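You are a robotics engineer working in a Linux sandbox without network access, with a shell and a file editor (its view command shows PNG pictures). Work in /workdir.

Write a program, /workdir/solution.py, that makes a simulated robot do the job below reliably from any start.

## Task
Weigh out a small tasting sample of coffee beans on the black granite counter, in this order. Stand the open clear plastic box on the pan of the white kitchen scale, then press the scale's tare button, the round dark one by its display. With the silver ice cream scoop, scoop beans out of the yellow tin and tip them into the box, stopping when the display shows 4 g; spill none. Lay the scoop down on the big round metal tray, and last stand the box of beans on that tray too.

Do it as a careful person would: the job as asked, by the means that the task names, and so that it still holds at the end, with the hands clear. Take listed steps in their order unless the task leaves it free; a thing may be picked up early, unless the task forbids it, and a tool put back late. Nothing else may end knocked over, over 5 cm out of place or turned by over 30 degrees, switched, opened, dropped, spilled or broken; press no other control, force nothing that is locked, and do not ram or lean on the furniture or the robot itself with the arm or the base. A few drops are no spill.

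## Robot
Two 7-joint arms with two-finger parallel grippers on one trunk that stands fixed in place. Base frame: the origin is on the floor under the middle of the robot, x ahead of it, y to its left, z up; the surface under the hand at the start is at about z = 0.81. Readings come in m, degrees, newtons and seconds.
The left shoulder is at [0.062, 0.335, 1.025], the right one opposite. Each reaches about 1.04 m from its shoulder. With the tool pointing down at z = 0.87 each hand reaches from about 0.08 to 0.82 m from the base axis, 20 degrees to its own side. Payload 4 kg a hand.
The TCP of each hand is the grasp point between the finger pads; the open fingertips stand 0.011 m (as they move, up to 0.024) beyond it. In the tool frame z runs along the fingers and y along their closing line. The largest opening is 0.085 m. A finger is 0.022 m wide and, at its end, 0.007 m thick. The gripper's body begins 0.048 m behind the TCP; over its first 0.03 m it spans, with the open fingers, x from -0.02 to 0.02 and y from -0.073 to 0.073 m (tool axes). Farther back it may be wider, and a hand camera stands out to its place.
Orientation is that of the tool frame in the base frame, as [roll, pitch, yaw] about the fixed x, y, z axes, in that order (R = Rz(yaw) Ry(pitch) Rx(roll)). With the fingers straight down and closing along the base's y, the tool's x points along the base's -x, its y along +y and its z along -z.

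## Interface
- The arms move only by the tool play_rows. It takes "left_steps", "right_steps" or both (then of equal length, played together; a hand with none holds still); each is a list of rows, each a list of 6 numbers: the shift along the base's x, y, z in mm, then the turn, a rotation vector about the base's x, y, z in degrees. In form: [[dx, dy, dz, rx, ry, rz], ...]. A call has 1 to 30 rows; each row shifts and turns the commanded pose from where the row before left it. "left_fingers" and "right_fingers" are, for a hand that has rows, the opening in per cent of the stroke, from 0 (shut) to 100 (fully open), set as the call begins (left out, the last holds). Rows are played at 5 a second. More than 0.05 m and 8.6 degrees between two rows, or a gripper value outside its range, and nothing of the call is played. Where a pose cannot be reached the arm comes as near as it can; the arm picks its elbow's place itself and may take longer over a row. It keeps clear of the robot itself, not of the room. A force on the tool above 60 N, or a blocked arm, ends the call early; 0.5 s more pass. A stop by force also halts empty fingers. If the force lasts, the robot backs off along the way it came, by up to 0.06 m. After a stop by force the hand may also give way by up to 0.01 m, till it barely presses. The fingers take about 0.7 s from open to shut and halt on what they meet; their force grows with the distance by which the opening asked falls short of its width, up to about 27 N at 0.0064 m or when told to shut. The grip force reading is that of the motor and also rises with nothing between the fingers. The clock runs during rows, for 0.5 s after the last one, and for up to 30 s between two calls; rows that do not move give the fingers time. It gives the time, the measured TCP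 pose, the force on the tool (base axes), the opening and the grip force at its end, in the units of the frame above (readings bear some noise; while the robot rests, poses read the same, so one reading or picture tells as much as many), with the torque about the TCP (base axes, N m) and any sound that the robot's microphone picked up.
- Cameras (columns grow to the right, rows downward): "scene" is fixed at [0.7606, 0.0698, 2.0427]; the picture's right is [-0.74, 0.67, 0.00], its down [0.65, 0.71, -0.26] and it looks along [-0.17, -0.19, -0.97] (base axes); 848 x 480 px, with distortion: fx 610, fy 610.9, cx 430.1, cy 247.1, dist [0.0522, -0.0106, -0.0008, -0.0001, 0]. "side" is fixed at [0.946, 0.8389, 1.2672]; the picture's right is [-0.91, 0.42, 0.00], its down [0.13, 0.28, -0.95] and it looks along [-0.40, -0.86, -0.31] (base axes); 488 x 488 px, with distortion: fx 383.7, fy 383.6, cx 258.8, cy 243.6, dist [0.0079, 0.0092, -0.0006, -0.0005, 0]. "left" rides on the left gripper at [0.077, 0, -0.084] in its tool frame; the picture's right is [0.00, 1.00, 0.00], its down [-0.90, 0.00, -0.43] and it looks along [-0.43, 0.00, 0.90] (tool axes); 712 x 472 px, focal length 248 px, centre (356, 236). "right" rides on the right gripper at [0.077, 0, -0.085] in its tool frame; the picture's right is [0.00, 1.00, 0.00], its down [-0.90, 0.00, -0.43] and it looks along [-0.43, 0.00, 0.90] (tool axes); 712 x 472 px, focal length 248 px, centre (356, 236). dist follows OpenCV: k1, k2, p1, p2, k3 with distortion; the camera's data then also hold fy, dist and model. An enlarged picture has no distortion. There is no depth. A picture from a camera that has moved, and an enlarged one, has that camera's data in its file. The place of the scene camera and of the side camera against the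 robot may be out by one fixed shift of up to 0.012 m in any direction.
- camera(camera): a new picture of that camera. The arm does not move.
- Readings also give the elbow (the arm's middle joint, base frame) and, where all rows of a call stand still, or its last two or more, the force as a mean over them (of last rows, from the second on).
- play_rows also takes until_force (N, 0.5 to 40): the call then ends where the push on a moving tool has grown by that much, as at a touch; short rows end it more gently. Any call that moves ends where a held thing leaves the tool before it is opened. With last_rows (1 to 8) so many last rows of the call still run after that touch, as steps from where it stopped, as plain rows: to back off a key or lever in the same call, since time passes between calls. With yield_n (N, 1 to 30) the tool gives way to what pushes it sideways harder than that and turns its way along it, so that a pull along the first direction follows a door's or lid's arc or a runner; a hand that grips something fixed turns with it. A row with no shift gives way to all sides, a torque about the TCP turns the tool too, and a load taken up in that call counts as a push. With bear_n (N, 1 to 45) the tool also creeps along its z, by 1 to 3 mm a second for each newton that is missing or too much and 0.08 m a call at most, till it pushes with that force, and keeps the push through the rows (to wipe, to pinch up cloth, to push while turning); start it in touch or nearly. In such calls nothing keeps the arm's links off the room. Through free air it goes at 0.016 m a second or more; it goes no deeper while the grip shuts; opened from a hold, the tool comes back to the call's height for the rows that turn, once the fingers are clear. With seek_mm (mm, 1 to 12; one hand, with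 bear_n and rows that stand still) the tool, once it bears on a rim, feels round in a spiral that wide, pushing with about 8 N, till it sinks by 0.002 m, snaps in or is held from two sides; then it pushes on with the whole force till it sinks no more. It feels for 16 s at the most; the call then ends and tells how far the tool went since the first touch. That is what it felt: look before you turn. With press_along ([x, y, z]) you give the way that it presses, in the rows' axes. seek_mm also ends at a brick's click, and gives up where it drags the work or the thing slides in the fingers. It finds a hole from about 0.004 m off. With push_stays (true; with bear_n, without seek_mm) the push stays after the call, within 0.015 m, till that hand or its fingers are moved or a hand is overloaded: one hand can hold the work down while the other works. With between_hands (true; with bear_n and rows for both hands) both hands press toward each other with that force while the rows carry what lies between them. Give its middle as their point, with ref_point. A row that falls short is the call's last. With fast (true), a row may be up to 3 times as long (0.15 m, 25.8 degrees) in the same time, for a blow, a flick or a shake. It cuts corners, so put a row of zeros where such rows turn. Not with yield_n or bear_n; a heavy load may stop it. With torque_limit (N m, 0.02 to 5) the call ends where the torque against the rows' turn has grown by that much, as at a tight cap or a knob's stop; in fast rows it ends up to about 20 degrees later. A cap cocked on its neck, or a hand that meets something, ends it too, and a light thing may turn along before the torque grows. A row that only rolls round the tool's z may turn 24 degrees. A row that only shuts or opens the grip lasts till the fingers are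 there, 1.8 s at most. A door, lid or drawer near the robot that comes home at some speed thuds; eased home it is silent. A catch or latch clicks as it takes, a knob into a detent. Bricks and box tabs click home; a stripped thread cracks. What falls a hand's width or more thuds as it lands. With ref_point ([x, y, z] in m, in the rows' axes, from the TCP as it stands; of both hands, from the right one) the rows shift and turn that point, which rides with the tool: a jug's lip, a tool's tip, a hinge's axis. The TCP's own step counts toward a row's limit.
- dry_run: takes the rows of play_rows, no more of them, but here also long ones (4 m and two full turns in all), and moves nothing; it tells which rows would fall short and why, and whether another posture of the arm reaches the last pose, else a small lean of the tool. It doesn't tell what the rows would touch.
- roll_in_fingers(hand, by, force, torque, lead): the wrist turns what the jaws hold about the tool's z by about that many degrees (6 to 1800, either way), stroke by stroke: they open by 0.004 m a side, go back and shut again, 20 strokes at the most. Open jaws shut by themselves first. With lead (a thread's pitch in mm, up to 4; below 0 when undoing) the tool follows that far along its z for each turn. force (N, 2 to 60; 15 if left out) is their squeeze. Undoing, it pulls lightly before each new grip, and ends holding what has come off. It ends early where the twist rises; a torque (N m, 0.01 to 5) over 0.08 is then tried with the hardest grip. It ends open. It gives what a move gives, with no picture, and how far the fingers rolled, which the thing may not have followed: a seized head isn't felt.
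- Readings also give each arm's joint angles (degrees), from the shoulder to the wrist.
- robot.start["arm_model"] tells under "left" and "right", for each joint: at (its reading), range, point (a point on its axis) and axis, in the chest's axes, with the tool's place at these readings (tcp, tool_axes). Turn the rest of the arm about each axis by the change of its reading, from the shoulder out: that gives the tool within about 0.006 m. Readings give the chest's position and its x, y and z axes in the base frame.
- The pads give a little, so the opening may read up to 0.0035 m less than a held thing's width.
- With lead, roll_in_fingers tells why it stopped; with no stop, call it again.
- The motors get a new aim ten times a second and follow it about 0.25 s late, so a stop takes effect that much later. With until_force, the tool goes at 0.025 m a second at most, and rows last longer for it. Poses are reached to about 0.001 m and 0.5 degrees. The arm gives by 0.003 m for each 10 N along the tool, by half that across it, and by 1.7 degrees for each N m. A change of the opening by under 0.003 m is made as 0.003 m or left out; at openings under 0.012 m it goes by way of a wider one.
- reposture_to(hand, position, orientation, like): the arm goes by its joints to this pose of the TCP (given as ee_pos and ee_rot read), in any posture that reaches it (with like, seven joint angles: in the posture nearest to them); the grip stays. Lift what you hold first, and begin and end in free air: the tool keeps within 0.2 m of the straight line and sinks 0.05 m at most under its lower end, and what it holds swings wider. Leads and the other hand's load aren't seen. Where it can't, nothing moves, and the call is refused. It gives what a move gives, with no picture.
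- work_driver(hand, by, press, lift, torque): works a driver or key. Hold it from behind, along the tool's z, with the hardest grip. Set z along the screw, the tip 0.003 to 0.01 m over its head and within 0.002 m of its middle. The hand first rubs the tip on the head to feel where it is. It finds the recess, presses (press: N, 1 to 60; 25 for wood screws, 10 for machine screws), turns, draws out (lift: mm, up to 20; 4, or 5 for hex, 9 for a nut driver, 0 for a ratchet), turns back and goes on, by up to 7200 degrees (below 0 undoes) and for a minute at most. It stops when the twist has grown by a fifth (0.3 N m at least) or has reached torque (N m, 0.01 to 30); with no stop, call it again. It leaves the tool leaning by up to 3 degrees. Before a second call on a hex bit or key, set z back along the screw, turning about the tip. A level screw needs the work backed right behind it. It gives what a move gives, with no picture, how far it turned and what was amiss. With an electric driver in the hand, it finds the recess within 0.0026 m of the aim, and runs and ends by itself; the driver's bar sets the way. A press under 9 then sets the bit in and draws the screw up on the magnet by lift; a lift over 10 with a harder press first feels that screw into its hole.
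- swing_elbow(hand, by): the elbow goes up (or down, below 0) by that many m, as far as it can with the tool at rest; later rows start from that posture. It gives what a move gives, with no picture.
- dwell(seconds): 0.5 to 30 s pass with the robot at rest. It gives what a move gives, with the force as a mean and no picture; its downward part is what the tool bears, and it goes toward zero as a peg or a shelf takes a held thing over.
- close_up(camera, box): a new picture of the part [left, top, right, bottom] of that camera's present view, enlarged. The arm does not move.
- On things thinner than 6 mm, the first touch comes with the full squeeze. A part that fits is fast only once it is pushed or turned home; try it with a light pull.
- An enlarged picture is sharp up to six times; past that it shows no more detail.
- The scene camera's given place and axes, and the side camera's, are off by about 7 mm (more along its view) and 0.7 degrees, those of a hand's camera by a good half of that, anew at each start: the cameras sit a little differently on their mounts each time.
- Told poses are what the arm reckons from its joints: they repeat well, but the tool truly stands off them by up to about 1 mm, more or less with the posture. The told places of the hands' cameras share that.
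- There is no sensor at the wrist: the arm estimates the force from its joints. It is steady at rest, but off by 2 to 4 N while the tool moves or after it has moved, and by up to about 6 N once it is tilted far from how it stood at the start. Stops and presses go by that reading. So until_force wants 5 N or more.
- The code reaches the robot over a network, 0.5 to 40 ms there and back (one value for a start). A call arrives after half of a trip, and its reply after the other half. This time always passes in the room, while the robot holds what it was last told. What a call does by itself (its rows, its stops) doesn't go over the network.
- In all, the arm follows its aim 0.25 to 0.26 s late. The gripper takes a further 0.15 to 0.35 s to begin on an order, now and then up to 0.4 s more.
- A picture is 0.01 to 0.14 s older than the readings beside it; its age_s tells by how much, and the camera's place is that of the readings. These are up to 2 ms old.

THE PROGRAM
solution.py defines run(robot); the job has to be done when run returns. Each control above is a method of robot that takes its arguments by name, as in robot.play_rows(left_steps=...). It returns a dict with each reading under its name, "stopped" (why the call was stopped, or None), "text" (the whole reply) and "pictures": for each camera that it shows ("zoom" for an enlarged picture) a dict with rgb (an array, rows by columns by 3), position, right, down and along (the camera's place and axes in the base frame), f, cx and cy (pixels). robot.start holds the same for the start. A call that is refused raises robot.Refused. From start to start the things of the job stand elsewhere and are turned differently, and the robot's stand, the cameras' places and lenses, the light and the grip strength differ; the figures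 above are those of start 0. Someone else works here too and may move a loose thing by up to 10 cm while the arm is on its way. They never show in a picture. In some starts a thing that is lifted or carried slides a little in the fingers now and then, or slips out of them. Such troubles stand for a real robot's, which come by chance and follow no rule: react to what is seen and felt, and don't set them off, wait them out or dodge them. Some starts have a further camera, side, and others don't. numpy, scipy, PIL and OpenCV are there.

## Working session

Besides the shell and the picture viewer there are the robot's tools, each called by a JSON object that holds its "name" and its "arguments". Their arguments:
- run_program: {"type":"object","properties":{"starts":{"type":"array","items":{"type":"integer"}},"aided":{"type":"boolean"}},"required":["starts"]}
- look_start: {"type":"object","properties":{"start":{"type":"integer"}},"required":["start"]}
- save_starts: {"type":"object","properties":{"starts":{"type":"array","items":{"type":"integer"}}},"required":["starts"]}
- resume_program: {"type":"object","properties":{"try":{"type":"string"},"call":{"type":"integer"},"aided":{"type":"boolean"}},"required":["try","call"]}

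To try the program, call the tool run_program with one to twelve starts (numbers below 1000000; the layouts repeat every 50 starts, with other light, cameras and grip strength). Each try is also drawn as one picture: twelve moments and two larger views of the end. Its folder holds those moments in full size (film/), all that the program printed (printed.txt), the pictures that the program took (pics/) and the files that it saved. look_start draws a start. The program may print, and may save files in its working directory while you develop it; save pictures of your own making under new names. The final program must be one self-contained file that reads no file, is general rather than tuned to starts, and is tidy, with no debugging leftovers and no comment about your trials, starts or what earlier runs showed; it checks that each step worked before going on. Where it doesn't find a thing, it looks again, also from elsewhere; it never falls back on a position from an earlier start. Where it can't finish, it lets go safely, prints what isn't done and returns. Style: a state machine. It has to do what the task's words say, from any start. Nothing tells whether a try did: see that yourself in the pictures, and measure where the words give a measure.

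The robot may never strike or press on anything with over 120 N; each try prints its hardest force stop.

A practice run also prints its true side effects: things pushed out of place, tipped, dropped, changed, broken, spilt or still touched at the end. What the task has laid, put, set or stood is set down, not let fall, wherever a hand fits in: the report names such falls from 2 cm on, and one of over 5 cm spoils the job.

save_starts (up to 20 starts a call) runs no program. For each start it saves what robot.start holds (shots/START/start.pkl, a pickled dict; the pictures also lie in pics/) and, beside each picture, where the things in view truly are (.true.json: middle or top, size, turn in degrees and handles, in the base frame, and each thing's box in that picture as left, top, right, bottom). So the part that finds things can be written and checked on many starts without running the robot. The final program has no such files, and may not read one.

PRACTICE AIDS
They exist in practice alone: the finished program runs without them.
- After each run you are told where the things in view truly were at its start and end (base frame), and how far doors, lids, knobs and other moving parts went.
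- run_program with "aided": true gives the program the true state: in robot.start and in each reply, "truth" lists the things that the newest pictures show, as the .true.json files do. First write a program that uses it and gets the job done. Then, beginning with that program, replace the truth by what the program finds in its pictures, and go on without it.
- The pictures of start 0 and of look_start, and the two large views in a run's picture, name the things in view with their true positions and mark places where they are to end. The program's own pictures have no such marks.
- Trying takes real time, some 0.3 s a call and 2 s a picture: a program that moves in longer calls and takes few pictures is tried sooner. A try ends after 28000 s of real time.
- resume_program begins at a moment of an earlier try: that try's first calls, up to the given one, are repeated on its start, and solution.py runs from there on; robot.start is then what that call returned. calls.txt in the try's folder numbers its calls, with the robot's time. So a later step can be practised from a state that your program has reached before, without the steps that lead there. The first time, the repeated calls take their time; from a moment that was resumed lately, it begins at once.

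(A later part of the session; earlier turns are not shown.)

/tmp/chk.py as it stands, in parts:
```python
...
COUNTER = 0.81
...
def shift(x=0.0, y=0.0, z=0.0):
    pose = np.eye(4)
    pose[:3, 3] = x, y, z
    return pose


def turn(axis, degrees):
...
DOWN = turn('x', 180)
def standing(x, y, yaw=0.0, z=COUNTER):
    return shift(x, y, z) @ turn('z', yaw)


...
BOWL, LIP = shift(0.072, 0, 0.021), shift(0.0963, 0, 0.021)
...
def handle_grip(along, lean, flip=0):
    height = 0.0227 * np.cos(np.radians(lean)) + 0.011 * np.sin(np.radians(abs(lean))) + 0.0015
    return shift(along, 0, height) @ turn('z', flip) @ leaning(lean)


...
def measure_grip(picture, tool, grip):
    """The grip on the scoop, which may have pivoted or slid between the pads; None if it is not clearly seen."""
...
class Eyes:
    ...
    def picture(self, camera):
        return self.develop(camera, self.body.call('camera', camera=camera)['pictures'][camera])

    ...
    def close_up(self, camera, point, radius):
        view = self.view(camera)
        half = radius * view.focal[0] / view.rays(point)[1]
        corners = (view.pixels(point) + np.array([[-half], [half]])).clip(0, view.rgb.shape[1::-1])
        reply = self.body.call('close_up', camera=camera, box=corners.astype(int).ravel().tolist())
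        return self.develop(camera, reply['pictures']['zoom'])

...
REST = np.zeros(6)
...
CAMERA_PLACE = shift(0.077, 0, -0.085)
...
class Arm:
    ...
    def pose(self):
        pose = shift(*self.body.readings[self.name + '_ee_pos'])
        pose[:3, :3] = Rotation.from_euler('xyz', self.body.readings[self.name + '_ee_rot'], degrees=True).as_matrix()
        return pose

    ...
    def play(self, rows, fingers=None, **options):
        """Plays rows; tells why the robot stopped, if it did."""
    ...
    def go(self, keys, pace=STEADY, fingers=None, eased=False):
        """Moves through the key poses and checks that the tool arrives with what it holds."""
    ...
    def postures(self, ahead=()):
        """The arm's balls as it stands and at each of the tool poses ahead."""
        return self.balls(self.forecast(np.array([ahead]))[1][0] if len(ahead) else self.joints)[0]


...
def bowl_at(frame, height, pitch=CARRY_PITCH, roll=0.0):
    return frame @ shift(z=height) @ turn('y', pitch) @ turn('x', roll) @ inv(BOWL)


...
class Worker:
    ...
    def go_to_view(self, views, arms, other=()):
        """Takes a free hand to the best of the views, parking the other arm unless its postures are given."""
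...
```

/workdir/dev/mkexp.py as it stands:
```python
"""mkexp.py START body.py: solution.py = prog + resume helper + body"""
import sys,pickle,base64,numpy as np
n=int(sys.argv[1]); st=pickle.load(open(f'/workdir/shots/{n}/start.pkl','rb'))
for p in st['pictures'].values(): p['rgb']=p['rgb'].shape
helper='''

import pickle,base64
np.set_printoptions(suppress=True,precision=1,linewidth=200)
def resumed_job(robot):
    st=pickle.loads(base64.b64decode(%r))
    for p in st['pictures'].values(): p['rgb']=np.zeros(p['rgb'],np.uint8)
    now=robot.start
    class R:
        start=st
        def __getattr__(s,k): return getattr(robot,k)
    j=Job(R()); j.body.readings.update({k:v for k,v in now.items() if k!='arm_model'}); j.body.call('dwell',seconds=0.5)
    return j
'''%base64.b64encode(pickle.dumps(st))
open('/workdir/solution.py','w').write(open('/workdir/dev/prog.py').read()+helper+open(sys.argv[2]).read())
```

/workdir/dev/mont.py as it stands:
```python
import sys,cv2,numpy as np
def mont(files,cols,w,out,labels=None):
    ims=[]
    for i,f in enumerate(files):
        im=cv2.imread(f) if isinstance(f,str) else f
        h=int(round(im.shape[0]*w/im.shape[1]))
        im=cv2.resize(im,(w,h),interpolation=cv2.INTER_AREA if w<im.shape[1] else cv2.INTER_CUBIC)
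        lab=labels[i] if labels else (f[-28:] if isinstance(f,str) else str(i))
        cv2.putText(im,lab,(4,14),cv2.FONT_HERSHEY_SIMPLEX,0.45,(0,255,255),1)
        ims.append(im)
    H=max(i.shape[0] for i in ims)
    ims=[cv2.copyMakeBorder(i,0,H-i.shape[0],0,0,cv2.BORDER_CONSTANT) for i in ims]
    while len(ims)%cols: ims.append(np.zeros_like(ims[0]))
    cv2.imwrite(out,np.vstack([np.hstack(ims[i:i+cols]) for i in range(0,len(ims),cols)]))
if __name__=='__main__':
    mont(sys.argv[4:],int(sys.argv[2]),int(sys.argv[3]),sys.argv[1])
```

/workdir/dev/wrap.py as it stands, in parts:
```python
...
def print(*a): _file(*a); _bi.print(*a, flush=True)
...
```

```bash
cd /workdir && cat dev/src/70_job.py
```

```text
# ----------------------------------------------------------------------------------------- the job

MOST_FAILURES, MOST_VISITS = 4, 24  # For each state; a slip is no failure.
MOST_DIGS = 8
TILT_STEPS = (1, 2.5, 5)  # With one gram missing, with more, and with more in the first scoopful.
SLIDING_TILT = 50  # Below it only single beans fall.
WATCHED_TILTS = (CARRY_PITCH, 45, 65, FULL_TILT)


class Job(Worker):
    """The state machine.  Each state does one step, checks it, and gives the next state."""

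    def __init__(self, robot):
        super().__init__(robot)
        self.undone = ['stand the box on the scale', 'tare the scale', f'weigh out {TARGET_GRAMS} g',
                       'lay the scoop on the tray', 'stand the box on the tray']
        self.tared = False
        self.picking_grip = None
        self.heading = None
        self.dead_ends = []  # Poses of the tin from which no way on was found for the scoop.
        self.reader = 'scene'
        self.beans_on_scoop = False
        self.grams = 0
        self.digs = 0
        self.depth = DIG_DEPTH

    def run(self):
        state, visits, failures = self.survey, Counter(), Counter()
        while state and visits[state] < MOST_VISITS and failures[state] < MOST_FAILURES:
            visits[state] += 1
            try:
                state = state()
            except Trouble as trouble:
                print(f'{state.__name__}: {trouble}')
                if not isinstance(trouble, Slip):
                    failures[state] += 1
                self.recover()
        if state:
            self.give_up()
        print('Not done: ' + '; '.join(self.undone) if self.undone else 'Done.')

    def mark_done(self, words):
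        self.undone = [step for step in self.undone if words not in step]

    def recover(self):
        """Takes the free hands away, raises the elbow of the others, and looks whether things have moved."""
        with suppress(Trouble):
            self.park()
            for arm in self.arms:
                if arm.holding:
                    self.body.call('swing_elbow', hand=arm.name, by=0.3)
            picture = self.eyes.picture('scene')
            for thing in self.standing_things(self.mug):
                self.has_moved(picture, thing, 0.012)

    def give_up(self):
        """Empties the scoop, sets down what the hands hold, brings the tin back and takes the hands away."""
        for step in (self.empty_scoop, self.free_hands, self.return_tin, self.park):
            try:
                step()
            except Trouble as trouble:
                print(f'give_up: {trouble}')

    def free_hands(self):
        """Sets what the hands hold down on the counter nearby."""
        for arm in self.arms:
            if arm.holding is self.scoop:
                self.lift_bowl(arm)
            if arm.holding:
                here = arm.pose
                places = self.free_places(arm.holding, range(0, 360, 30), lambda spot: 4 * level_gap(spot, here), 120)
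                self.put(arm, places, self.undo_sag(arm))

    # The display

    def display_place(self):
        return (self.scale.pose @ DISPLAY.pose @ shift(z=DISPLAY.height))[:3, 3]

    def room_for_sight(self, camera_pose, postures):
        """By how much a camera's sight of the display clears the things and an arm in these postures."""
        sight = np.linspace(self.display_place(), camera_pose[:3, 3], 28)[1:]
        return min([block.distance(sight).min() for block in self.blocks(self.scale)]
                   + [(norm(sight[:, None] - balls, axis=-1) - BALL_RADII).min() for balls in postures]) - 0.02

    def display_views(self, postures, tried=()):
        """Plain views of the display, past these postures of the other arm, and unlike those tried."""
        middle, views = 0.7 * self.display_place() + 0.3 * (self.scale.pose @ PAN)[:3, 3], []
        for cost, pose in views_of(middle, 0.26, (15, 35, 52), 30):
            room = self.room_for_sight(pose @ CAMERA_PLACE, postures)
            if room > 0 and all(gap(pose @ CAMERA_PLACE, other @ CAMERA_PLACE)[0] > 0.1 for other in tried):
                views.append((cost / 2 + 30 * max(0.02 - room, 0), pose))
        return views

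    def read(self, ahead=()):
        """The grams on the display, from a camera that sees it or else from a free hand brought to it.

        That hand keeps clear of the tool poses ahead, which the hand with the scoop is about to take.
        """
        def cameras():
            for camera in dict.fromkeys([self.reader, 'scene']):
                if self.eyes.view(camera).shows(apply(self.scale.pose, top_edge(DISPLAY, 'dark').points)).all():
                    yield camera
            scooper, tried = self.holder(self.scoop), []
            postures = scooper.postures(ahead) if scooper else ()
            for _ in range(3):
                arm = self.go_to_view(self.display_views(postures, tried), self.free_arms(), postures)
                tried.append(arm.pose)
                self.spot(self.eyes.picture(arm.name), self.scale)
                yield arm.name
        for camera in cameras():
            picture = self.eyes.close_up(camera, 0.4 * self.display_place() + 0.6 * self.scale.place, 0.1)
            grams = read_display(picture, self.scale.pose)
            if grams is not None:
                self.reader = camera
                return grams
        raise Trouble('the display cannot be read')

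    def weigh(self, ahead=()):
        """Notes the grams on the display.  It may flicker between two values, so the target counts only if it stays."""
        self.grams = self.read(ahead)
        for _ in range(2):
            if self.grams == TARGET_GRAMS:
                self.body.call('dwell', seconds=0.7)
                self.grams = self.read(ahead)

    # States

    def survey(self):
        self.park()
        self.overview = self.eyes.picture('scene')
        for thing in self.things:
            self.spot(self.overview, thing, anywhere=True)
        for thing in (self.scale, self.tray, self.box, self.tin, self.scoop):
            if thing.pose is None:
                self.find(thing)
        if self.mug.pose is None:
            self.spot(self.look_from_above((self.tin.place + self.scoop.place) / 2, 0.42), self.mug)
        self.park()
        self.calibrate()
        self.park()
        self.overview = self.eyes.picture('scene')
        for thing in self.standing_things(self.scale, self.mug):
            self.spot(self.overview, thing)
        return self.box_to_scale

    def box_is_on_pan(self, tolerance=0.025):
        return not self.holder(self.box) and level_gap(self.box.pose, self.scale.pose @ PAN) < tolerance

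    def box_to_scale(self):
        if not self.box_is_on_pan(0.015):
            places = [(abs(abs(yaw) - 90) / 20, self.scale.pose @ PAN @ turn('z', yaw)) for yaw in range(-180, 180, 30)]
            self.bring(self.box, box_grips(), places)
        if self.read() < (0 if self.tared else 30) or not self.box_is_on_pan():
            raise Trouble('the box does not stand on the pan')
        self.mark_done('box on the scale')
        return self.fetch_tin if self.tared else self.tare

    def plan_press(self):
        """The hand for the tare button, and the pose in the scale's frame in which its shut fingers touch it."""
        button = BUTTON.pose @ shift(z=BUTTON.height)
        presses = [(abs(lean) / 40, button @ turn('z', yaw) @ leaning(lean) @ shift(0.008 * np.sign(lean), 0, -0.024))
                   for yaw, lean in product(range(0, 360, 20), (-20, 0, 20, 30, 40))]
        aims, costs = [self.scale.pose @ pose for _, pose in presses], np.array([cost for cost, _ in presses])
        options = []
        for arm in self.arms:
            routes = [arm.way_to(raised(aim, HOVER)) + [aim] for aim in aims]
            options += [(choice, arm) for choice in arm.rank(routes, costs, self.blocks(self.scale))]
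        if not options:
            raise OutOfReach('no hand reaches the tare button')
        choice, arm = min(options, key=lambda option: option[0].cost)
        return arm, presses[choice.index][1]

    def tare(self):
        arm, press = self.approach(self.scale, self.plan_press, 0)
        arm.go([raised(self.scale.pose @ press, 0.008)])
        arm.play([[0, 0, -2, 0, 0, 0]] * 9, until_force=8)
        arm.go([raised(self.scale.pose @ press, HOVER)])
        for _ in range(4):
            if self.read() == 0:
                self.tared = True
                self.mark_done('tare')
                return self.fetch_tin
            self.body.call('dwell', seconds=1.5)
        raise Trouble('the display did not go to zero')

    def scooping_from_home(self, tin_pose):
        """With the tin in this pose, the cheapest scooping plan of either arm and that arm, or None."""
        if sum(level_gap(tin_pose, pose) < 0.05 for pose in self.dead_ends) > 1:
            return None
        blocks = self.blocks(self.tin, self.scoop) + [TIN.at(tin_pose)]
        plans = [(plan_scooping(arm, digging_grips()[0][1], tin_pose, self.box.pose, blocks, arm.home_joints), arm)
                 for arm in self.arms if not arm.strain(tin_pose, 0, 0.66)]
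        return min((pair for pair in plans if pair[0]), key=lambda pair: pair[0].cost, default=None)

    def fetch_tin(self):
        """Moves the tin if, where it stands, the scoop cannot be taken or worked in it."""
        if self.holder(self.tin) or not self.scooping_from_home(self.tin.pose):
            arm = min(self.arms, key=lambda arm: norm(arm.shoulder - self.tin.place))

            def cost_of(spot):
                crowding = max(0.12 - self.scoop.block.side_distance(spot[:3, 3]), 0)
                return (8 * (arm.strain(spot, 0.44, 0.56) + crowding)
                        + 2 * level_gap(spot, self.box.pose) + 2 * level_gap(spot, self.tin.pose))
            spots = [(cost, spot) for cost, spot in self.free_places(self.tin, [0], cost_of, 5)
                     if self.scooping_from_home(spot)]
            self.bring(self.tin, tin_grips(), [(cost + abs(by) / 100, spot @ turn('z', yaw_of(self.tin.pose) + by))
                                               for (cost, spot), by in product(spots, (-40, 0, 40))])
        return self.take_scoop

    def take_scoop(self):
        """Takes the scoop from behind, the bowl pointing away from the wrist."""
        def scooping(arm, grip, joints):
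            lifted = raised(arm.forward(joints)[0][0], CARRY_HEIGHT)
            return next((plan_scooping(arm, grip, self.tin.pose, self.box.pose, self.blocks(self.scoop), choice.joints)
                         for choice in arm.rank([[lifted]], 0, [], joints)), None)
        if self.holder(self.scoop):
            return self.regrip
        try:
            self.picking_grip = self.take(self.scoop, digging_grips(), scooping).grip
        except OutOfReach:
            return self.turn_scoop
        return self.dig

    def turn_scoop(self):
        """Lays the scoop so that it can be taken from behind, or else, to begin with, nearer to the arm."""
        def places_between(near, far):
            def cost_of(spot):
                return 6 * arm.strain(spot, near, far) + 3 * level_gap(spot, self.scoop.pose)
            return self.free_places(self.scoop, range(0, 360, 20), cost_of, 120)
        found = self.scooping_from_home(self.tin.pose)
        if not found:
            return self.fetch_tin
        arm, grip = found[1], digging_grips()[0][1]
        places = places_between(0.5, 0.7)
        routes = [arm.way_to(pose @ grip, arm.home_joints) for _, pose in places]
        best = arm.rank(routes, np.array([cost for cost, _ in places]), self.blocks(self.scoop), arm.home_joints)[:15]
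        try:
            self.bring(self.scoop, scoop_grips(), [(2 * choice.cost, places[choice.index][1]) for choice in best])
        except OutOfReach:
            self.dead_ends.append(self.tin.pose)
            self.bring(self.scoop, scoop_grips(), places_between(0.4, 0.5))
        return self.take_scoop

    def check_grip(self, arm):
        """Looks, in the tin's mouth, at the tin and the scoop; tells whether the scoop is seen to be well held."""
        picture = self.eyes.close_up(arm.name, (arm.pose @ inv(arm.grip) @ BOWL)[:3, 3], 0.062)
        self.spot(picture, self.tin)
        grip = measure_grip(picture, arm.pose, arm.grip)
        if grip is None:
            return False
        arm.grip = grip
        along, _, down = (grip - self.picking_grip)[:3, 3]
        return abs(along) < 0.015 and down < 0.0065 and gap(grip, self.picking_grip)[1] < 14

    def tin_frame(self):
        return standing(*self.tin.place[:2], self.heading)

    def lift_bowl(self, arm):
        """Raises the bowl, if it is lower, to the height at which it is carried."""
        bowl = arm.pose @ inv(arm.grip) @ BOWL
        if bowl[2, 3] < COUNTER + CARRY_HEIGHT - 0.005:
            arm.go([raised(arm.pose, COUNTER + CARRY_HEIGHT - bowl[2, 3])], eased=self.beans_on_scoop)

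    def enter_tin(self, arm, frame):
        """Brings the bowl into the tin's mouth, heading as the frame does."""
        self.heading = yaw_of(frame)
        self.park()
        arm.go([bowl_at(self.tin_frame(), CARRY_HEIGHT) @ arm.grip], eased=self.beans_on_scoop)
        before, picture = self.tin.pose, self.eyes.picture(arm.name)
        if not self.spot(picture, self.tin):
            self.find(self.tin)
            self.park()
        if level_gap(before, self.tin.pose) > 0.012:
            raise Trouble('the tin has moved')
        grip = measure_grip(picture, arm.pose, arm.grip)
        if grip is not None and gap(grip, arm.grip)[1] > 4:
            arm.grip = grip
            arm.go([bowl_at(self.tin_frame(), CARRY_HEIGHT) @ grip], eased=True)
        if arm.feel_toward(bowl_at(self.tin_frame(), MOUTH_HEIGHT) @ arm.grip, 8) > 0.01:
            raise Trouble('the scoop met something on its way into the tin')
        if self.tin.origin is None:
            self.tin.origin = self.tin.pose

    def dig(self):
        arm = self.holder(self.scoop)
        if arm is None:
            return self.take_scoop
        if self.digs >= MOST_DIGS:
            raise Trouble('the scoop does not bring up enough beans')
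        self.lift_bowl(arm)
        scooping = plan_scooping(arm, arm.grip, self.tin.pose, self.box.pose, self.blocks())
        if scooping is None:
            self.dead_ends.append(self.tin.pose)
            return self.regrip
        self.enter_tin(arm, scooping.tin_frame)
        if not self.check_grip(arm):
            return self.regrip
        self.digs += 1
        self.beans_on_scoop = True
        arm.go([pose @ arm.grip for pose in plunge(self.tin_frame())])
        arm.go([pose @ arm.grip for pose in dig_stroke(self.tin_frame(), self.depth)], SLOW)
        self.check_grip(arm)
        arm.go([pose @ arm.grip for pose in settling(self.tin_frame())])
        arm.play([[0, 0, 20, 0, 0, 0], [0, 0, -20, 0, 0, 0]] * 2)
        return self.pour if self.check_grip(arm) else self.regrip

    def choose_pour(self, arm):
        """The cheapest pour during which the free hand, or else the scene camera, sees the display; or None."""
        def postures_of(pour):
            return arm.postures([pose @ arm.grip for pose in [pour.above(), *map(pour.tipped, WATCHED_TILTS)]])[2:]

        def hand_sees(pour):
            postures = postures_of(pour)
            return self.plan_view(self.display_views(postures), self.free_arms(), postures)

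        def scene_sees(pour):
            return self.room_for_sight(self.eyes.view('scene').pose, postures_of(pour)) > 0
        pours = plan_pours(arm, arm.grip, self.box.pose, self.blocks(), [(0, self.tin_frame(), arm.joints)])
        return next(chain(filter(hand_sees, pours), filter(scene_sees, pours)), None)

    def pour(self):
        arm = self.holder(self.scoop)
        if arm is None:
            return self.take_scoop
        self.lift_bowl(arm)
        if not self.box_is_on_pan():
            return self.regrip
        pour = self.choose_pour(arm)
        if pour is None:
            self.dead_ends.append(self.tin.pose)
            return self.regrip
        above, before = pour.above() @ arm.grip, self.grams
        arm.go([above], eased=True)
        picture = self.eyes.picture(arm.name)
        if self.has_moved(picture, self.scale) | self.has_moved(picture, self.box, 0.025):
            raise Trouble('the scale or the box has moved')
        arm.go([pour.tipped(CARRY_PITCH) @ arm.grip], eased=True)
        self.trickle(arm, pour)
        self.grams = self.read([above])
        self.park()
        arm.go([above], eased=True)
        if self.grams >= TARGET_GRAMS:
            return self.empty_scoop
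        if self.grams - before < 1:
            self.depth = max(self.depth - 0.002, 0.014)
        return self.dig

    def tilt_step(self, tilt):
        fine, medium, coarse = TILT_STEPS
        missing = TARGET_GRAMS - self.grams
        if missing > 2 and self.digs == 1:
            return coarse
        return medium if missing > 1 or tilt < SLIDING_TILT else fine

    def trickle(self, arm, pour):
        """Tips and jogs the bowl a little at a time, until it is empty or the target is reached; rights it again."""
        def tipped(to):
            return raised(pour.tipped(to), lift) @ arm.grip
        along = self.box.pose[:3, 0]
        jog = np.r_[35 * along * np.sign(along @ pour.box_frame[:3, 0]), 0, 0, 0]
        tilt, lift = CARRY_PITCH, 0.0
        while True:
            self.weigh([tipped(further) for further in WATCHED_TILTS if further > tilt])
            if not 0 <= self.grams <= TARGET_GRAMS and lift < 0.012:
                lift += 0.007  # The scoop may be touching the box.
                arm.play([*arm.rows_to([tipped(tilt)], SLOW), *[REST] * 5])
            elif 0 <= self.grams < TARGET_GRAMS and tilt < FULL_TILT:
                tilt += self.tilt_step(tilt)
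                rows = [*arm.rows_to([tipped(tilt)], STEADY), jog, -jog] + [REST] * (2 if self.grams else 0)
                arm.check_hold(arm.play(rows, fast=True))
            else:
                break
        rolls = rolling(pour.box_frame, POUR_HEIGHT + lift, pour.roll_side * roll_for(tilt), 0, step=6)
        arm.go([raised(pose, by) @ arm.grip for pose, by in zip(rolls, np.linspace(0, 0.012, len(rolls)))])

    def empty_scoop(self):
        """Tips what is left back into the tin, to either side, as beans also lie on the bowl's edges."""
        def rolls_after(dig):
            return sum(plan_tipping(arm, arm.grip, dig[1], side, self.blocks(), dig[2])[0] for side in (1, -1))
        arm = self.holder(self.scoop)
        if arm and self.beans_on_scoop:
            self.lift_bowl(arm)
            digs = plan_digs(arm, arm.grip, self.tin.pose, self.blocks())
            self.enter_tin(arm, max(digs[:12:2], key=rolls_after)[1] if digs else self.tin_frame())
            self.check_grip(arm)
            if max(self.tip_out(arm, side) for side in (1, -1)) < EMPTYING_ROLL:
                raise OutOfReach('the wrist cannot tip the scoop out')
            self.beans_on_scoop = False
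            self.check_grip(arm)
        if arm:
            self.lift_bowl(arm)
        return self.check_weight

    def check_weight(self):
        self.weigh()
        if self.grams < TARGET_GRAMS:
            return self.dig
        if self.grams == TARGET_GRAMS:
            self.mark_done('weigh')
        return self.lay_scoop

    def tip_out(self, arm, side):
        """Rolls the bowl over in the tin's mouth, shakes it and comes back; gives how far the wrist could roll."""
        roll, route = plan_tipping(arm, arm.grip, self.tin_frame(), side, self.blocks())
        if route:
            arm.go(route[1:], QUICK)
            arm.play([[0, 0, 30, 0, 0, 0], [0, 0, -30, 0, 0, 0]] * 2, fast=True)
            arm.go(route[-2::-1], QUICK)
        return roll

    def undo_sag(self, arm):
        """To lay the scoop down, reckons with the grip in which it was picked up; gives how far it has sunk since."""
        if arm.holding is not self.scoop or self.picking_grip is None:
            return 0.0
        ends = apply(self.picking_grip @ inv(arm.grip), [[-0.08, 0, 0], [0.072, 0, 0]])
        arm.grip = self.picking_grip
        return max(-ends[:, 2].min(), 0.001)

    def regrip(self):
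        """Lays the scoop down to take it afresh."""
        self.empty_scoop()
        self.free_hands()
        return self.box_to_scale

    def tray_places(self, thing, offsets):
        """Poses at these offsets (x, y) from the tray's middle, turned every way, where the thing has room."""
        def has_room(pose):
            points = apply(pose, outline)
            return (norm((points - self.tray.place)[:, :2], axis=1).max() < TRAY_FLOOR_RADIUS
                    and all(block.side_distance(points).min() > 0.02 for block in self.blocks(thing, self.tray)))
        outline = top_edge(thing.shape, 'grey', spacing=0.02).points
        poses = [standing(*self.tray.place[:2], yaw, COUNTER + TRAY_FLOOR) @ shift(*offset)
                 for yaw, offset in product(range(0, 360, 20), offsets)]
        return list(filter(has_room, poses))

    def on_tray(self, thing):
        return not self.holder(thing) and level_gap(thing.pose, self.tray.pose) < TRAY_FLOOR_RADIUS - 0.04

    def look_at_tray(self, thing):
        picture = self.eyes.picture('scene')
        self.has_moved(picture, self.tray)
        self.has_moved(picture, thing, 0.03)

    def lay_scoop(self):
        """Lays the scoop to one side of the tray, by way of the counter and the other hand if the tray is far."""
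        self.park()
        self.has_moved(self.eyes.picture('scene'), self.tray, 0.005)
        offsets = list(product((0, -0.03, -0.055), (-0.09, -0.06, -0.03, 0.03, 0.06, 0.09)))
        places = [(6 * (0.09 - abs((inv(pose) @ self.tray.pose)[1, 3])), pose)
                  for pose in self.tray_places(self.scoop, offsets)]
        arm = self.holder(self.scoop)
        if arm:
            sag = self.undo_sag(arm)
            try:
                self.put(arm, places, sag)
            except OutOfReach:
                def cost_of(spot):
                    return 8 * self.body.other(arm).strain(spot, 0, 0.65) + level_gap(spot, self.tray.pose)
                self.put(arm, self.free_places(self.scoop, range(0, 360, 30), cost_of, 150), sag)
        self.picking_grip = None
        if not self.on_tray(self.scoop):
            self.bring(self.scoop, scoop_grips(), places)
        self.park()
        self.look_at_tray(self.scoop)
        if not self.on_tray(self.scoop):
            raise Trouble('the scoop does not lie on the tray')
        self.mark_done('scoop on the tray')
        return self.return_tin

    def return_tin(self):
        if self.tin.origin is not None and (self.holder(self.tin) or level_gap(self.tin.pose, self.tin.origin) > 0.03):
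            self.bring(self.tin, tin_grips(), [(abs(by) / 10, self.tin.origin @ turn('z', by)) for by in (-10, 0, 10)])
        return self.box_to_tray

    def box_to_tray(self):
        if not self.on_tray(self.box):
            offsets = [offset for offset in product((-0.06, -0.03, 0, 0.03, 0.06), (-0.07, -0.035, 0, 0.035, 0.07))
                       if norm(offset) < 0.08]
            places = [(8 * level_gap(pose, self.tray.pose), pose) for pose in self.tray_places(self.box, offsets)]
            self.bring(self.box, box_grips(), places)
        return self.finish

    def finish(self):
        self.park()
        self.look_at_tray(self.box)
        if not self.on_tray(self.box):
            raise Trouble('the box does not stand on the tray')
        self.mark_done('box on the tray')
        return None


def run(robot):
    Job(robot).run()
```

```bash
cd /workdir && ls runs | tail -5; ls runs/026_start32 runs/026_start32/pics | head -40; cat runs/026_start32/printed.txt; cat dev/src/40_arm.py
```

```text
024_start36
024_start37
024_start38
024_start39
026_start32
runs/026_start32:
calls.txt
film
film.png
pics
printed.txt
solution.py

runs/026_start32/pics:
193_left.json
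193_left.png
195_zoom.json
195_zoom.png
198_zoom.json
198_zoom.png
200_zoom.json
200_zoom.png
202_zoom.json
202_zoom.png
204_zoom.json
204_zoom.png
206_zoom.json
206_zoom.png
209_zoom.json
209_zoom.png
211_zoom.json
211_zoom.png
bowl [708.1 237.  959.2] -30.012984836640058 60
view 0 0
view 50 180
view 50 225
view 50 270
view 85 180
view 85 270
view 100 270

# -------------------------------------------------------------------------------------------- arms

# Longest row (m, degrees) of each pace.
QUICK, STEADY, SLOW = (0.09, 18), (0.04, 8), (0.012, 5)
JOINT_STEP = np.radians(9.5)  # In a row that asks more of a joint, the controller swings the elbow.
REST = np.zeros(6)

# Balls (x, y, z, radius) that cover the gripper, its camera and the wrist, in the tool frame.
TOOL_BALLS = np.array([
    [0, 0.02, -0.002, 0.012], [0, -0.02, -0.002, 0.012], [0, 0.04, -0.055, 0.026], [0, -0.04, -0.055, 0.026],
    [0, 0, -0.1, 0.042], [0, 0, -0.15, 0.046], [0, 0, -0.2, 0.049], [0, 0, -0.255, 0.052], [0, 0, -0.31, 0.055],
    [0.077, 0, -0.1, 0.03], [0.055, 0, -0.165, 0.042]])
BALL_RADII = np.r_[TOOL_BALLS[:, 3], [0.055] * 5]
CAMERA_PLACE = shift(0.077, 0, -0.085)
WRIST, WRIST_REACH = 0.31, 0.71  # From the TCP to the wrist, and at most from the shoulder to the wrist.
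MAST = disc(0.095, 2.0, shift(-0.055))  # With the room that the controller keeps round it.
TRAVEL = COUNTER + 0.16
ENOUGH_SLACK, AMPLE_SLACK = 0.3, 1.2


class Choice(NamedTuple):
    """One of several routes, with the joints at its end."""
    cost: float
    index: int
    joints: np.ndarray


class Arm:
    """One arm: its model, a forecast of how it will follow rows, and its moves."""

    def __init__(self, body, name):
        self.body, self.name = body, name
        self.side = 1 if name == 'left' else -1
        model = body.readings['arm_model'][name]
        chest = framed(body.readings['chest position'], body.readings['chest axes'])
        self.rest = np.radians(model['at'])
        self.lowest, self.highest = np.radians(model['range']).T
        self.points = apply(chest, model['point'])
        self.axes = np.array(model['axis']) @ chest[:3, :3].T
        self.axes /= norm(self.axes, axis=1, keepdims=True)
        self.crosses = np.cross(np.eye(3), self.axes[:, None])
        self.tool = chest @ framed(model['tcp'], model['tool_axes'])
        self.shoulder = self.points[1]
        self.home = standing(0.28, self.side * 0.71, self.side * 30, COUNTER + 0.26) @ DOWN
        self.home_joints = self.upright_joints(self.home)
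        self.holding = None
        self.grip = None
        self.gripped_width = None

    @property
    def pose(self):
        pose = shift(*self.body.readings[self.name + '_ee_pos'])
        pose[:3, :3] = Rotation.from_euler('xyz', self.body.readings[self.name + '_ee_rot'], degrees=True).as_matrix()
        return pose

    @property
    def joints(self):
        return np.radians([self.body.readings[self.name + '_joint angles']])

    @property
    def width(self):
        return self.body.readings[self.name + '_width']

    # The model

    def forward(self, joints):
        """Tool poses, and each joint's point and axis, for rows of joint angles."""
        moved = np.tile(np.eye(4), (len(joints), 1, 1))
        points, axes = [], []
        angles = (joints - self.rest).T[..., None, None]
        for angle, point, axis, cross in zip(angles, self.points, self.axes, self.crosses):
            points.append(moved[:, :3, :3] @ point + moved[:, :3, 3])
            axes.append(moved[:, :3, :3] @ axis)
            rotation = np.eye(3) + np.sin(angle) * cross + (1 - np.cos(angle)) * (cross @ cross)
            moved[:, :3, :3] = moved[:, :3, :3] @ rotation
            moved[:, :3, 3] = points[-1] - moved[:, :3, :3] @ point
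        return moved @ self.tool, np.stack(points, 1), np.stack(axes, 1)

    def follow(self, joints, aims):
        """The least change of the joints toward the aims, as the robot's controller makes it."""
        tool, points, axes = self.forward(joints)
        error = np.c_[aims[:, :3, 3] - tool[:, :3, 3],
                      0.3 * np.radians(rotation_vector(aims[:, :3, :3] @ np.swapaxes(tool[:, :3, :3], 1, 2)))]
        effect = np.concatenate([np.cross(axes, tool[:, None, :3, 3] - points), 0.3 * axes], 2)
        damped = np.swapaxes(effect, 1, 2) @ effect + 4e-4 * np.eye(6)
        change = (effect @ np.linalg.solve(damped, error[..., None]))[..., 0]
        change *= np.minimum(1, 0.5 / (np.abs(change).max(1, keepdims=True) + 1e-9))
        return np.clip(joints + change, self.lowest, self.highest)

    def upright_joints(self, pose):
        """The joints that reach the pose with the upper arm leaning forward and neither arm bone twisted."""
        joints = np.radians([[base, 20, 0, 80, 0, 85, wrist] for base, wrist in product((-90, 0, 90), repeat=2)])
        for _ in range(30):
            joints = self.follow(joints, np.broadcast_to(pose, (len(joints), 4, 4)))
        miss = norm(self.forward(joints)[0] - pose, axis=(1, 2))
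        return joints[[(100 * miss + np.abs(joints[:, [0, 2, 4]]).sum(1) - joints[:, 1]).argmin()]]

    def balls(self, joints):
        """Centres of the balls that cover the arm from the upper arm on, and the tool poses."""
        tool, points, _ = self.forward(joints)
        elbow, wrist = points[:, 3], tool[:, :3, 3] - WRIST * tool[:, :3, 2]
        links = [(self.shoulder + 2 * elbow) / 3] + [elbow + part * (wrist - elbow) for part in (0, 0.25, 0.5, 0.75)]
        return np.concatenate([apply(tool, TOOL_BALLS[:, :3]), np.stack(links, 1)], 1), tool

    def slack(self, joints, aims, blocks, other):
        """What the arm has to spare in itself, and from its surroundings: in centimetres and tens of degrees."""
        centres, tool = self.balls(joints)
        miss = norm(tool[:, :3] - aims[:, :3], axis=1) @ [0.2, 0.2, 0.2, 1]
        limits = np.degrees(np.minimum(joints - self.lowest, self.highest - joints)).min(1)
        mast = (MAST.distance(centres) - BALL_RADII).min(1)
        room = centres[..., 2] - COUNTER
        for block in blocks:
            room = np.minimum(room, block.distance(centres))
        for posture in other:
            room = np.minimum(room, (norm(centres[:, :, None] - posture, axis=-1) - BALL_RADII).min(2) - 0.015)
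        return np.array([np.minimum.reduce([limits / 10, mast / 0.03, (0.012 - miss) / 0.004]),
                         (room - BALL_RADII).min(1) / 0.01]).clip(max=2)

    def run_through(self, stretch, joints, blocks, other):
        least = np.full((2, len(joints)), 2.0)
        steps = stretch.rows_needed(0.05, 14)
        lacking = (1 - self.slack(joints, stretch.start, blocks, other)).clip(0)
        for step in range(1, steps + 1):
            aims = stretch.at(step / steps)
            joints = self.follow(self.follow(joints, aims), aims)
            least = np.minimum(least, self.slack(joints, aims, blocks, other) + lacking * (1 - step / steps))
        return joints, least

    def forecast(self, routes, blocks=(), joints=None, other=()):
        """Follows routes of key poses in thought; other holds the balls of the other arm, for each of its postures.

        Gives each route's least slack, its joints from key to key, and which of its stretches yaw the long way round.
        """
        postures = [np.broadcast_to(self.joints if joints is None else joints, (len(routes), 7))]
        least, last, long_ways = np.full(len(routes), 2.0), self.forward(postures[0])[0], []
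        for key in np.swapaxes(routes, 0, 1):
            ends, long_way = postures[-1].copy(), np.zeros(len(routes), bool)
            alive = np.flatnonzero(least >= min(least.max(), 0))
            stretch = Stretch(last[alive], key[alive])
            ends[alive], slack = self.run_through(stretch, ends[alive], blocks, other)
            doubtful = np.flatnonzero((slack[0] < 1) & (np.abs(stretch.yaw) > 30))
            if len(doubtful):
                routes_in_doubt = alive[doubtful]
                stretch = Stretch(last[routes_in_doubt], key[routes_in_doubt], True)
                other_ends, other_slack = self.run_through(stretch, postures[-1][routes_in_doubt], blocks, other)
                better = other_slack[0] > slack[0, doubtful] + 0.3
                slack[:, doubtful[better]] = other_slack[:, better]
                ends[routes_in_doubt[better]], long_way[routes_in_doubt[better]] = other_ends[better], True
            least[alive], last = np.minimum(least[alive], slack.min(0)), key
            postures.append(ends)
            long_ways.append(long_way)
        return least, np.stack(postures, 1), np.transpose(long_ways)

    def rank(self, routes, costs, blocks, joints=None, other=()):
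        """The routes that work, cheapest first; scant slack and long joint travel add to their costs."""
        if not len(routes):
            return []
        slack, postures, _ = self.forecast(np.asarray(routes), blocks, joints, other)
        costs = costs + (AMPLE_SLACK - slack).clip(0) * 1.5 + 0.04 * np.abs(np.diff(postures, axis=1)).sum((1, 2))
        return [Choice(costs[index], index, postures[index, -1:]) for index in np.argsort(costs)
                if slack[index] >= ENOUGH_SLACK]

    def way_to(self, pose, joints=None):
        """Up to the height of travel, across, and down to the pose."""
        start = self.pose if joints is None else self.forward(joints)[0][0]
        return [self.over(start), self.over(pose), pose]

    def reaches(self, poses):
        """Whether the arm is long enough for any of the poses."""
        return (norm(poses[:, :3, 3] - WRIST * poses[:, :3, 2] - self.shoulder, axis=1) < WRIST_REACH + 0.01).any()

    def strain(self, pose, near, far):
        """How far the pose lies outside this range of level distances from the shoulder."""
        distance = norm(pose[:2, 3] - self.shoulder[:2])
        return max(near - distance, distance - far, 0)

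    def over(self, pose):
        """The pose at the height of travel, drawn in toward the shoulder as far as the arm's length asks."""
        high = at_least(pose, TRAVEL)
        wrist = high[:3, 3] - WRIST * high[:3, 2] - self.shoulder
        beyond = norm(wrist[:2]) - np.sqrt(max(WRIST_REACH ** 2 - wrist[2] ** 2, 0))
        return shift(*-wrist[:2] / norm(wrist[:2]) * np.clip(beyond, 0, high[2, 3] - pose[2, 3])) @ high

    # Moves

    def play(self, rows, fingers=None, **options):
        """Plays rows; tells why the robot stopped, if it did."""
        if fingers is not None:
            options[self.name + '_fingers'] = fingers
        for first in range(0, len(rows), 30):
            steps = {self.name + '_steps': np.asarray(rows[first:first + 30], float).tolist()}
            stopped = self.body.call('play_rows', **steps, **options)['stopped']
            if stopped:
                return stopped
        return None

    def rows_to(self, keys, pace, eased=False):
        """Rows through the key poses, none longer than the pace or the step of a joint allows."""
        poses, joints = [self.pose], self.joints
        for key, long_way in zip(keys, self.forecast(np.array([keys]))[2][0]):
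            stretch = Stretch(poses[-1][None], key[None], long_way)
            rows = stretch.rows_needed(*pace)
            parts = np.linspace(0, 1, rows + 1)
            if eased:
                parts = (1 - np.cos(np.linspace(0, np.pi, int(rows * 1.6) + 3))) / 2
            needed = [0]
            for aim in map(stretch.at, parts[1:]):
                before, joints = joints, self.follow(self.follow(joints, aim), aim)
                needed.append(needed[-1] + max(np.abs(joints - before).max() / JOINT_STEP, 1))
            even = np.linspace(0, needed[-1], int(np.ceil(needed[-1])) + 1)[1:]
            poses += [stretch.at(part)[0] for part in np.interp(even, needed, parts)]
        poses = np.array(poses)
        return np.c_[1000 * np.diff(poses[:, :3, 3], axis=0), rotation_vector(poses[1:] @ inv(poses[:-1]))]

    def go(self, keys, pace=STEADY, fingers=None, eased=False):
        """Moves through the key poses and checks that the tool arrives with what it holds."""
        for _ in range(3):
            rows = self.rows_to(keys, pace, eased)
            stopped = self.play([*rows, REST] if pace is QUICK else rows, fingers, fast=pace is QUICK)
            self.check_hold(stopped)
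            distance, angle = gap(self.pose, keys[-1])
            if distance < 0.005 and angle < 2.5:
                return
            if stopped or distance > 0.03 or angle > 12:
                break
            keys = keys[-1:]
        raise Trouble(f'the {self.name} hand ended {distance:.3f} m and {angle:.0f} degrees from its aim ({stopped})')

    def feel_toward(self, pose, force):
        """Moves slowly until the pose or a touch; tells how far short the tool stopped."""
        self.check_hold(self.play(self.rows_to([pose], (0.005, 4)), until_force=force))
        return gap(self.pose, pose)[0]

    def set_fingers(self, opening):
        self.play([REST], opening)

    def check_hold(self, stopped):
        if self.holding and stopped and 'left the tool' in stopped:
            self.body.call('dwell', seconds=1.0)
        if self.holding and self.width < self.holding.widths[0]:
            thing, self.holding = self.holding, None
            fallen = self.pose @ inv(self.grip)
            thing.pose = standing(*fallen[:2, 3], yaw_of(fallen))
            raise Slip(f'the {thing.name} slipped out of the {self.name} hand')

    def straighten(self):
        """Goes home by the joints, into the upright posture, from which the routes to the counter are in range."""
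        def by_joints():
            orientation = Rotation.from_matrix(self.home[:3, :3]).as_euler('xyz', degrees=True)
            self.body.call('reposture_to', hand=self.name, position=self.home[:3, 3].tolist(),
                           orientation=orientation.tolist(), like=np.degrees(self.home_joints[0]).tolist())
        if self.pose[2, 3] < TRAVEL:
            self.play(self.rows_to([self.over(self.pose)], STEADY))
        try:
            by_joints()
        except Trouble:
            self.play(self.rows_to(self.way_to(self.home), STEADY))
            with suppress(Trouble):
                by_joints()

    def park(self, blocks):
        """Goes home, out of the way of the other arm and of the cameras."""
        if gap(self.pose, self.home)[0] > 0.02:
            route = self.way_to(self.home)
            for choice in self.rank([route], 0, blocks, other=self.body.other(self).postures()):
                if np.abs(choice.joints - self.home_joints).max() < 1:
                    return self.go(route, QUICK)
        if np.abs(self.joints - self.home_joints).max() > 1 or gap(self.pose, self.home)[0] > 0.02:
            self.straighten()

    def postures(self, ahead=()):
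        """The arm's balls as it stands and at each of the tool poses ahead."""
        return self.balls(self.forecast(np.array([ahead]))[1][0] if len(ahead) else self.joints)[0]


class Body:
    """The robot's readings and arms."""

    def __init__(self, robot):
        self.robot = robot
        self.readings = dict(robot.start)
        self.arms = [Arm(self, 'left'), Arm(self, 'right')]

    def other(self, arm):
        return self.arms[arm is self.arms[0]]

    def call(self, control, **arguments):
        try:
            reply = getattr(self.robot, control)(**arguments)
        except self.robot.Refused as refusal:
            raise Trouble(f'{control} was refused: {refusal}') from refusal
        self.readings.update(reply)
        return reply
```

```bash
cd /workdir && cat dev/src/20_things.py; cat /tmp/sp3.py
```

```text
# ------------------------------------------------------------------------------------------ things

@dataclass(frozen=True)
class Outline:
    """A level line on a thing.  Along its normals a colour channel drops, or, on a ridge, peaks."""
    points: np.ndarray
    normals: np.ndarray
    channel: str
    ridge: bool = False


@dataclass(eq=False)
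class Thing:
    name: str
    shape: Block
    period: int  # The turn after which it looks the same; 0 if it is round.
    outlines: list
    widths: tuple = None  # Least and greatest opening of fingers that hold it.
    opening: int = None  # Per cent, for fingers that reach for it.
    faint_outlines: list = field(default_factory=list)  # Further ones that show on light ground.
    pose: np.ndarray = None
    origin: np.ndarray = None  # Its pose when the robot first touched it.

    @property
    def block(self):
        return self.shape.at(self.pose)

    @property
    def place(self):
        return self.pose[:3, 3]


def disc(radius, height, pose=None):
    return Block(2 * radius, 2 * radius, radius, height, pose)


def top_edge(block, channel, ridge=False, spacing=0.005):
    points, normals = block.outline(spacing)
    points = np.c_[points, np.full(len(points), block.height)]
    if block.pose is not None:
        points = apply(block.pose, points)
    return Outline(points, np.c_[normals, 0 * normals[:, 0]], channel, ridge)


def handle_sides():
    along = np.tile(np.arange(-0.085, 0.046, 0.005), 2)
    side = np.repeat([1, -1], len(along) // 2)
    radius = np.interp(along, [-0.085, -0.03, 0, 0.02, 0.05], [0.0115, 0.012, 0.009, 0.0075, 0.009])
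    return Outline(np.c_[along, side * radius, np.full(len(along), 0.014)], np.outer(side, [0, 1, 0]), 'grey')


def scoop_from_behind():
    """The outline of the bowl and the neck, and the near rim, as the camera of the holding hand sees them."""
    def ring(around, radius, sunk):
        normals = np.c_[np.cos(np.radians(around)), np.sin(np.radians(around)), 0 * around]
        points = np.reshape(radius, (-1, 1)) * normals
        points[:, 2] = 0.056 * points[:, 0] - sunk
        return points + [0.071, 0, 0.0191], normals
    around, knots = np.arange(-144, 145, 6), [85, 100, 120, 144]
    bowl, normals = ring(around, np.interp(np.abs(around), knots, [0.0239, 0.0231, 0.02, 0.0161]),
                         np.interp(np.abs(around), knots, [0, 0.007, 0.0135, 0.018]))
    handle = handle_sides()
    neck = handle.points[:, 0] > 0
    return [Outline(np.r_[bowl, handle.points[neck] * [1, 1.08, 1]], np.r_[normals, handle.normals[neck]], 'bright'),
            Outline(*ring(np.arange(110, 251, 7), 0.0232, 0), 'bright', ridge=True)]


# The scale's x runs from its display to its pan, the scoop's from its handle to its bowl.
SCALE = Block(0.22, 0.17, 0.02, 0.018)
DISPLAY = Block(0.024, 0.06, 0.001, 0.018, shift(-0.086))
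BUTTON = disc(0.009, 0.021, shift(-0.086, -0.055))
PAN = shift(0.028, 0, SCALE.height)
BOX = Block(0.162, 0.09, 0.025, 0.061)
BOX_FLOOR = Block(0.134, 0.062, 0.015, 0.002)
TIN = disc(0.045, 0.085)
TRAY = disc(0.19, 0.018)
TRAY_FLOOR, TRAY_FLOOR_RADIUS = 0.007, 0.165
SCOOP = Block(0.192, 0.048, 0.02, 0.026)
BOWL, LIP = shift(0.072, 0, 0.021), shift(0.0963, 0, 0.021)
LID = Block(0.17, 0.098, 0.028, 0.017)
MUG = disc(0.065, 0.08)


def things_of_the_job():
    tin_rim, bowl_rim = disc(0.0443, TIN.height), disc(0.024, 0.021, shift(0.072))
    return [
        Thing('scale', SCALE, 360, [top_edge(SCALE, 'grey', spacing=0.008), top_edge(DISPLAY, 'dark'),
                                    top_edge(BUTTON, 'dark', spacing=0.003)]),
        Thing('tray', TRAY, 0, [top_edge(disc(0.193, TRAY.height), 'grey', spacing=0.012)]),
        Thing('box', BOX, 180, [top_edge(BOX, 'grey')], (0.002, 0.014), 40, [top_edge(BOX_FLOOR, 'grey')]),
        Thing('tin', TIN, 0, [top_edge(tin_rim, 'bright', True), top_edge(tin_rim, 'yellow', True)],
              (0.0006, 0.018), 35),
        Thing('scoop', SCOOP, 360, [handle_sides(), top_edge(bowl_rim, 'grey', spacing=0.003)], (0.015, 0.032), 60),
        Thing('lid', LID, 180, [top_edge(LID, 'blue')]),
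        Thing('mug', MUG, 0, [])]


# A grip is the tool's pose in the held thing's frame.  Each comes with a cost; the cheapest that works is taken.

def leaning(lean):
    """The tool pointing down and, by the lean, along x, with its camera on the side of x."""
    return turn('y', -lean) @ DOWN


def box_grips():
    walls = [(0, shift(0, 0.042, 0.053)), (1.5, turn('z', 90) @ shift(0, 0.078, 0.053))]
    return [(cost + abs(lean) / 60, turn('z', half) @ wall @ turn('x', -7) @ turn('z', flip) @ leaning(lean))
            for (cost, wall), half, flip, lean in product(walls, (0, 180), (0, 180), (-20, 0, 20, 35, 48))]


def tin_grips():
    return [(lean / 30, turn('z', around) @ shift(0, 0.0437, 0.075) @ turn('z', flip) @ leaning(lean))
            for around, flip, lean in product(range(0, 360, 30), (0, 180), (0, 20, 35, 45))]


def handle_grip(along, lean, flip=0):
    height = 0.0227 * np.cos(np.radians(lean)) + 0.011 * np.sin(np.radians(abs(lean))) + 0.0015
    return shift(along, 0, height) @ turn('z', flip) @ leaning(lean)


def scoop_grips():
    return [(abs(lean) / 100 + flip / 180, handle_grip(-0.04, lean, flip))
            for flip, lean in product((0, 180), (-25, 0, 25, 45, 60))]


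def digging_grips():
    return [(0, handle_grip(-0.055, 60)), (0.6, handle_grip(-0.055, 48))]

import sys,glob; sys.path.insert(0,'/workdir/dev')
from replay import *
from mont import mont
ims=[];labs=[]
for run in sys.argv[1:]:
    fs=sorted(glob.glob(run+'/pics/*.png'))
    z=max(i for i,f in enumerate(fs) if f.endswith('zoom.png'))
    after=[f for f in fs[z+1:] if not f.endswith('scene.png')]
    f=after[0]; im=cv2.imread(f)
    ims.append(im[90:310,246:466].copy()); labs.append(run[9:]+f[-14:])
mont(ims,5,380,'/tmp/m.png',labs)
```

```bash
cd /workdir && python dev/mont.py /tmp/m.png 4 400 runs/026_start32/pics/*zoom.png && echo ok
```

```text
ok
```

View /tmp/m.png

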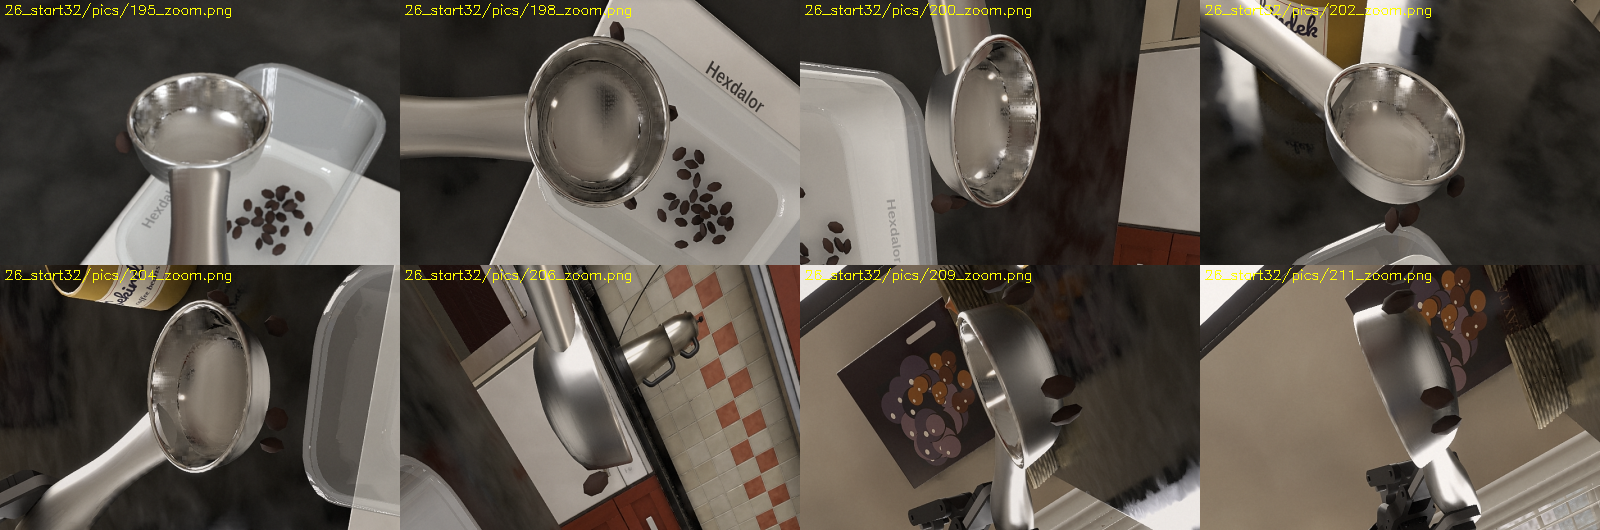

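```bash
cd /workdir && cat > dev/x2.py <<'EOF'
def run(robot):
    j=resumed_job(robot); L,R=j.arms
    j.scale.pose=standing(0.57,-0.058,0); j.box.pose=standing(0.598,-0.058,90,COUNTER+0.018); j.tin.pose=standing(0.707,0.236); j.tray.pose=standing(0.842,-0.542)
    j.mug.pose=standing(0.75,0.38); j.lid.pose=standing(0.43,-0.458,90)
    L.holding=j.scoop; L.grip=handle_grip(-0.055,60); L.gripped_width=L.width
    g=measure_grip(j.eyes.picture('left'),L.pose,handle_grip(-0.055,60))
    if g is not None: L.grip=g
    F=standing(0.6,0.0,-60)
    base=bowl_at(F,0.2,10)@L.grip
    L.go([base],eased=True)
    b=(L.pose@inv(L.grip)@BOWL@shift(z=-0.008))[:3,3]
    post=L.postures()
    views=[(0,shift(*b)@turn('z',270)@turn('y',85)@turn('z',roll-270)@shift(z=0.24)@DOWN@turn('y',-5)@inv(CAMERA_PLACE)) for roll in range(0,360,30)]
    j.go_to_view(views,[R],post)
    def look(name):
        L.go([base])
        j.eyes.close_up('right',b,0.055); print(name, len(name), L.width)
    look('before')
    def shake(v,n=3):
        v=np.r_[v,0,0,0]
        print(L.play([v,-v]*n+[REST],fast=True))
    def attempt(name,f):
        try: f()
        except Trouble as e: print(name,'trouble',e)
        look(name)
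    attempt('vertical 80',lambda: shake([0,0,80]))
    attempt('side 80',lambda: shake(80*F[:3,1]))
    attempt('back 80',lambda: shake(-80*F[:3,0]))
    def nose():
        L.go([bowl_at(F,0.2,88)@L.grip]); shake([0,0,60])
    attempt('nose down',nose)
    def up():
        L.go([bowl_at(F,0.2,-25)@L.grip]); shake([0,0,60])
    attempt('nose up',up)
    for s in (1,-1):
        def over():
            route=[bowl_at(F,0.2,35,s*r)@L.grip for r in range(0,181,20)]
            n=0
            try:
                for r in route: L.go([r]); n+=1
            except Trouble as e: print('stopped at',n*20)
            shake([0,0,60])
            L.go(route[:n][::-1])
        attempt('over',over)
EOF
python dev/mkexp.py 32 dev/x2.py
```

```text
(no output)
```

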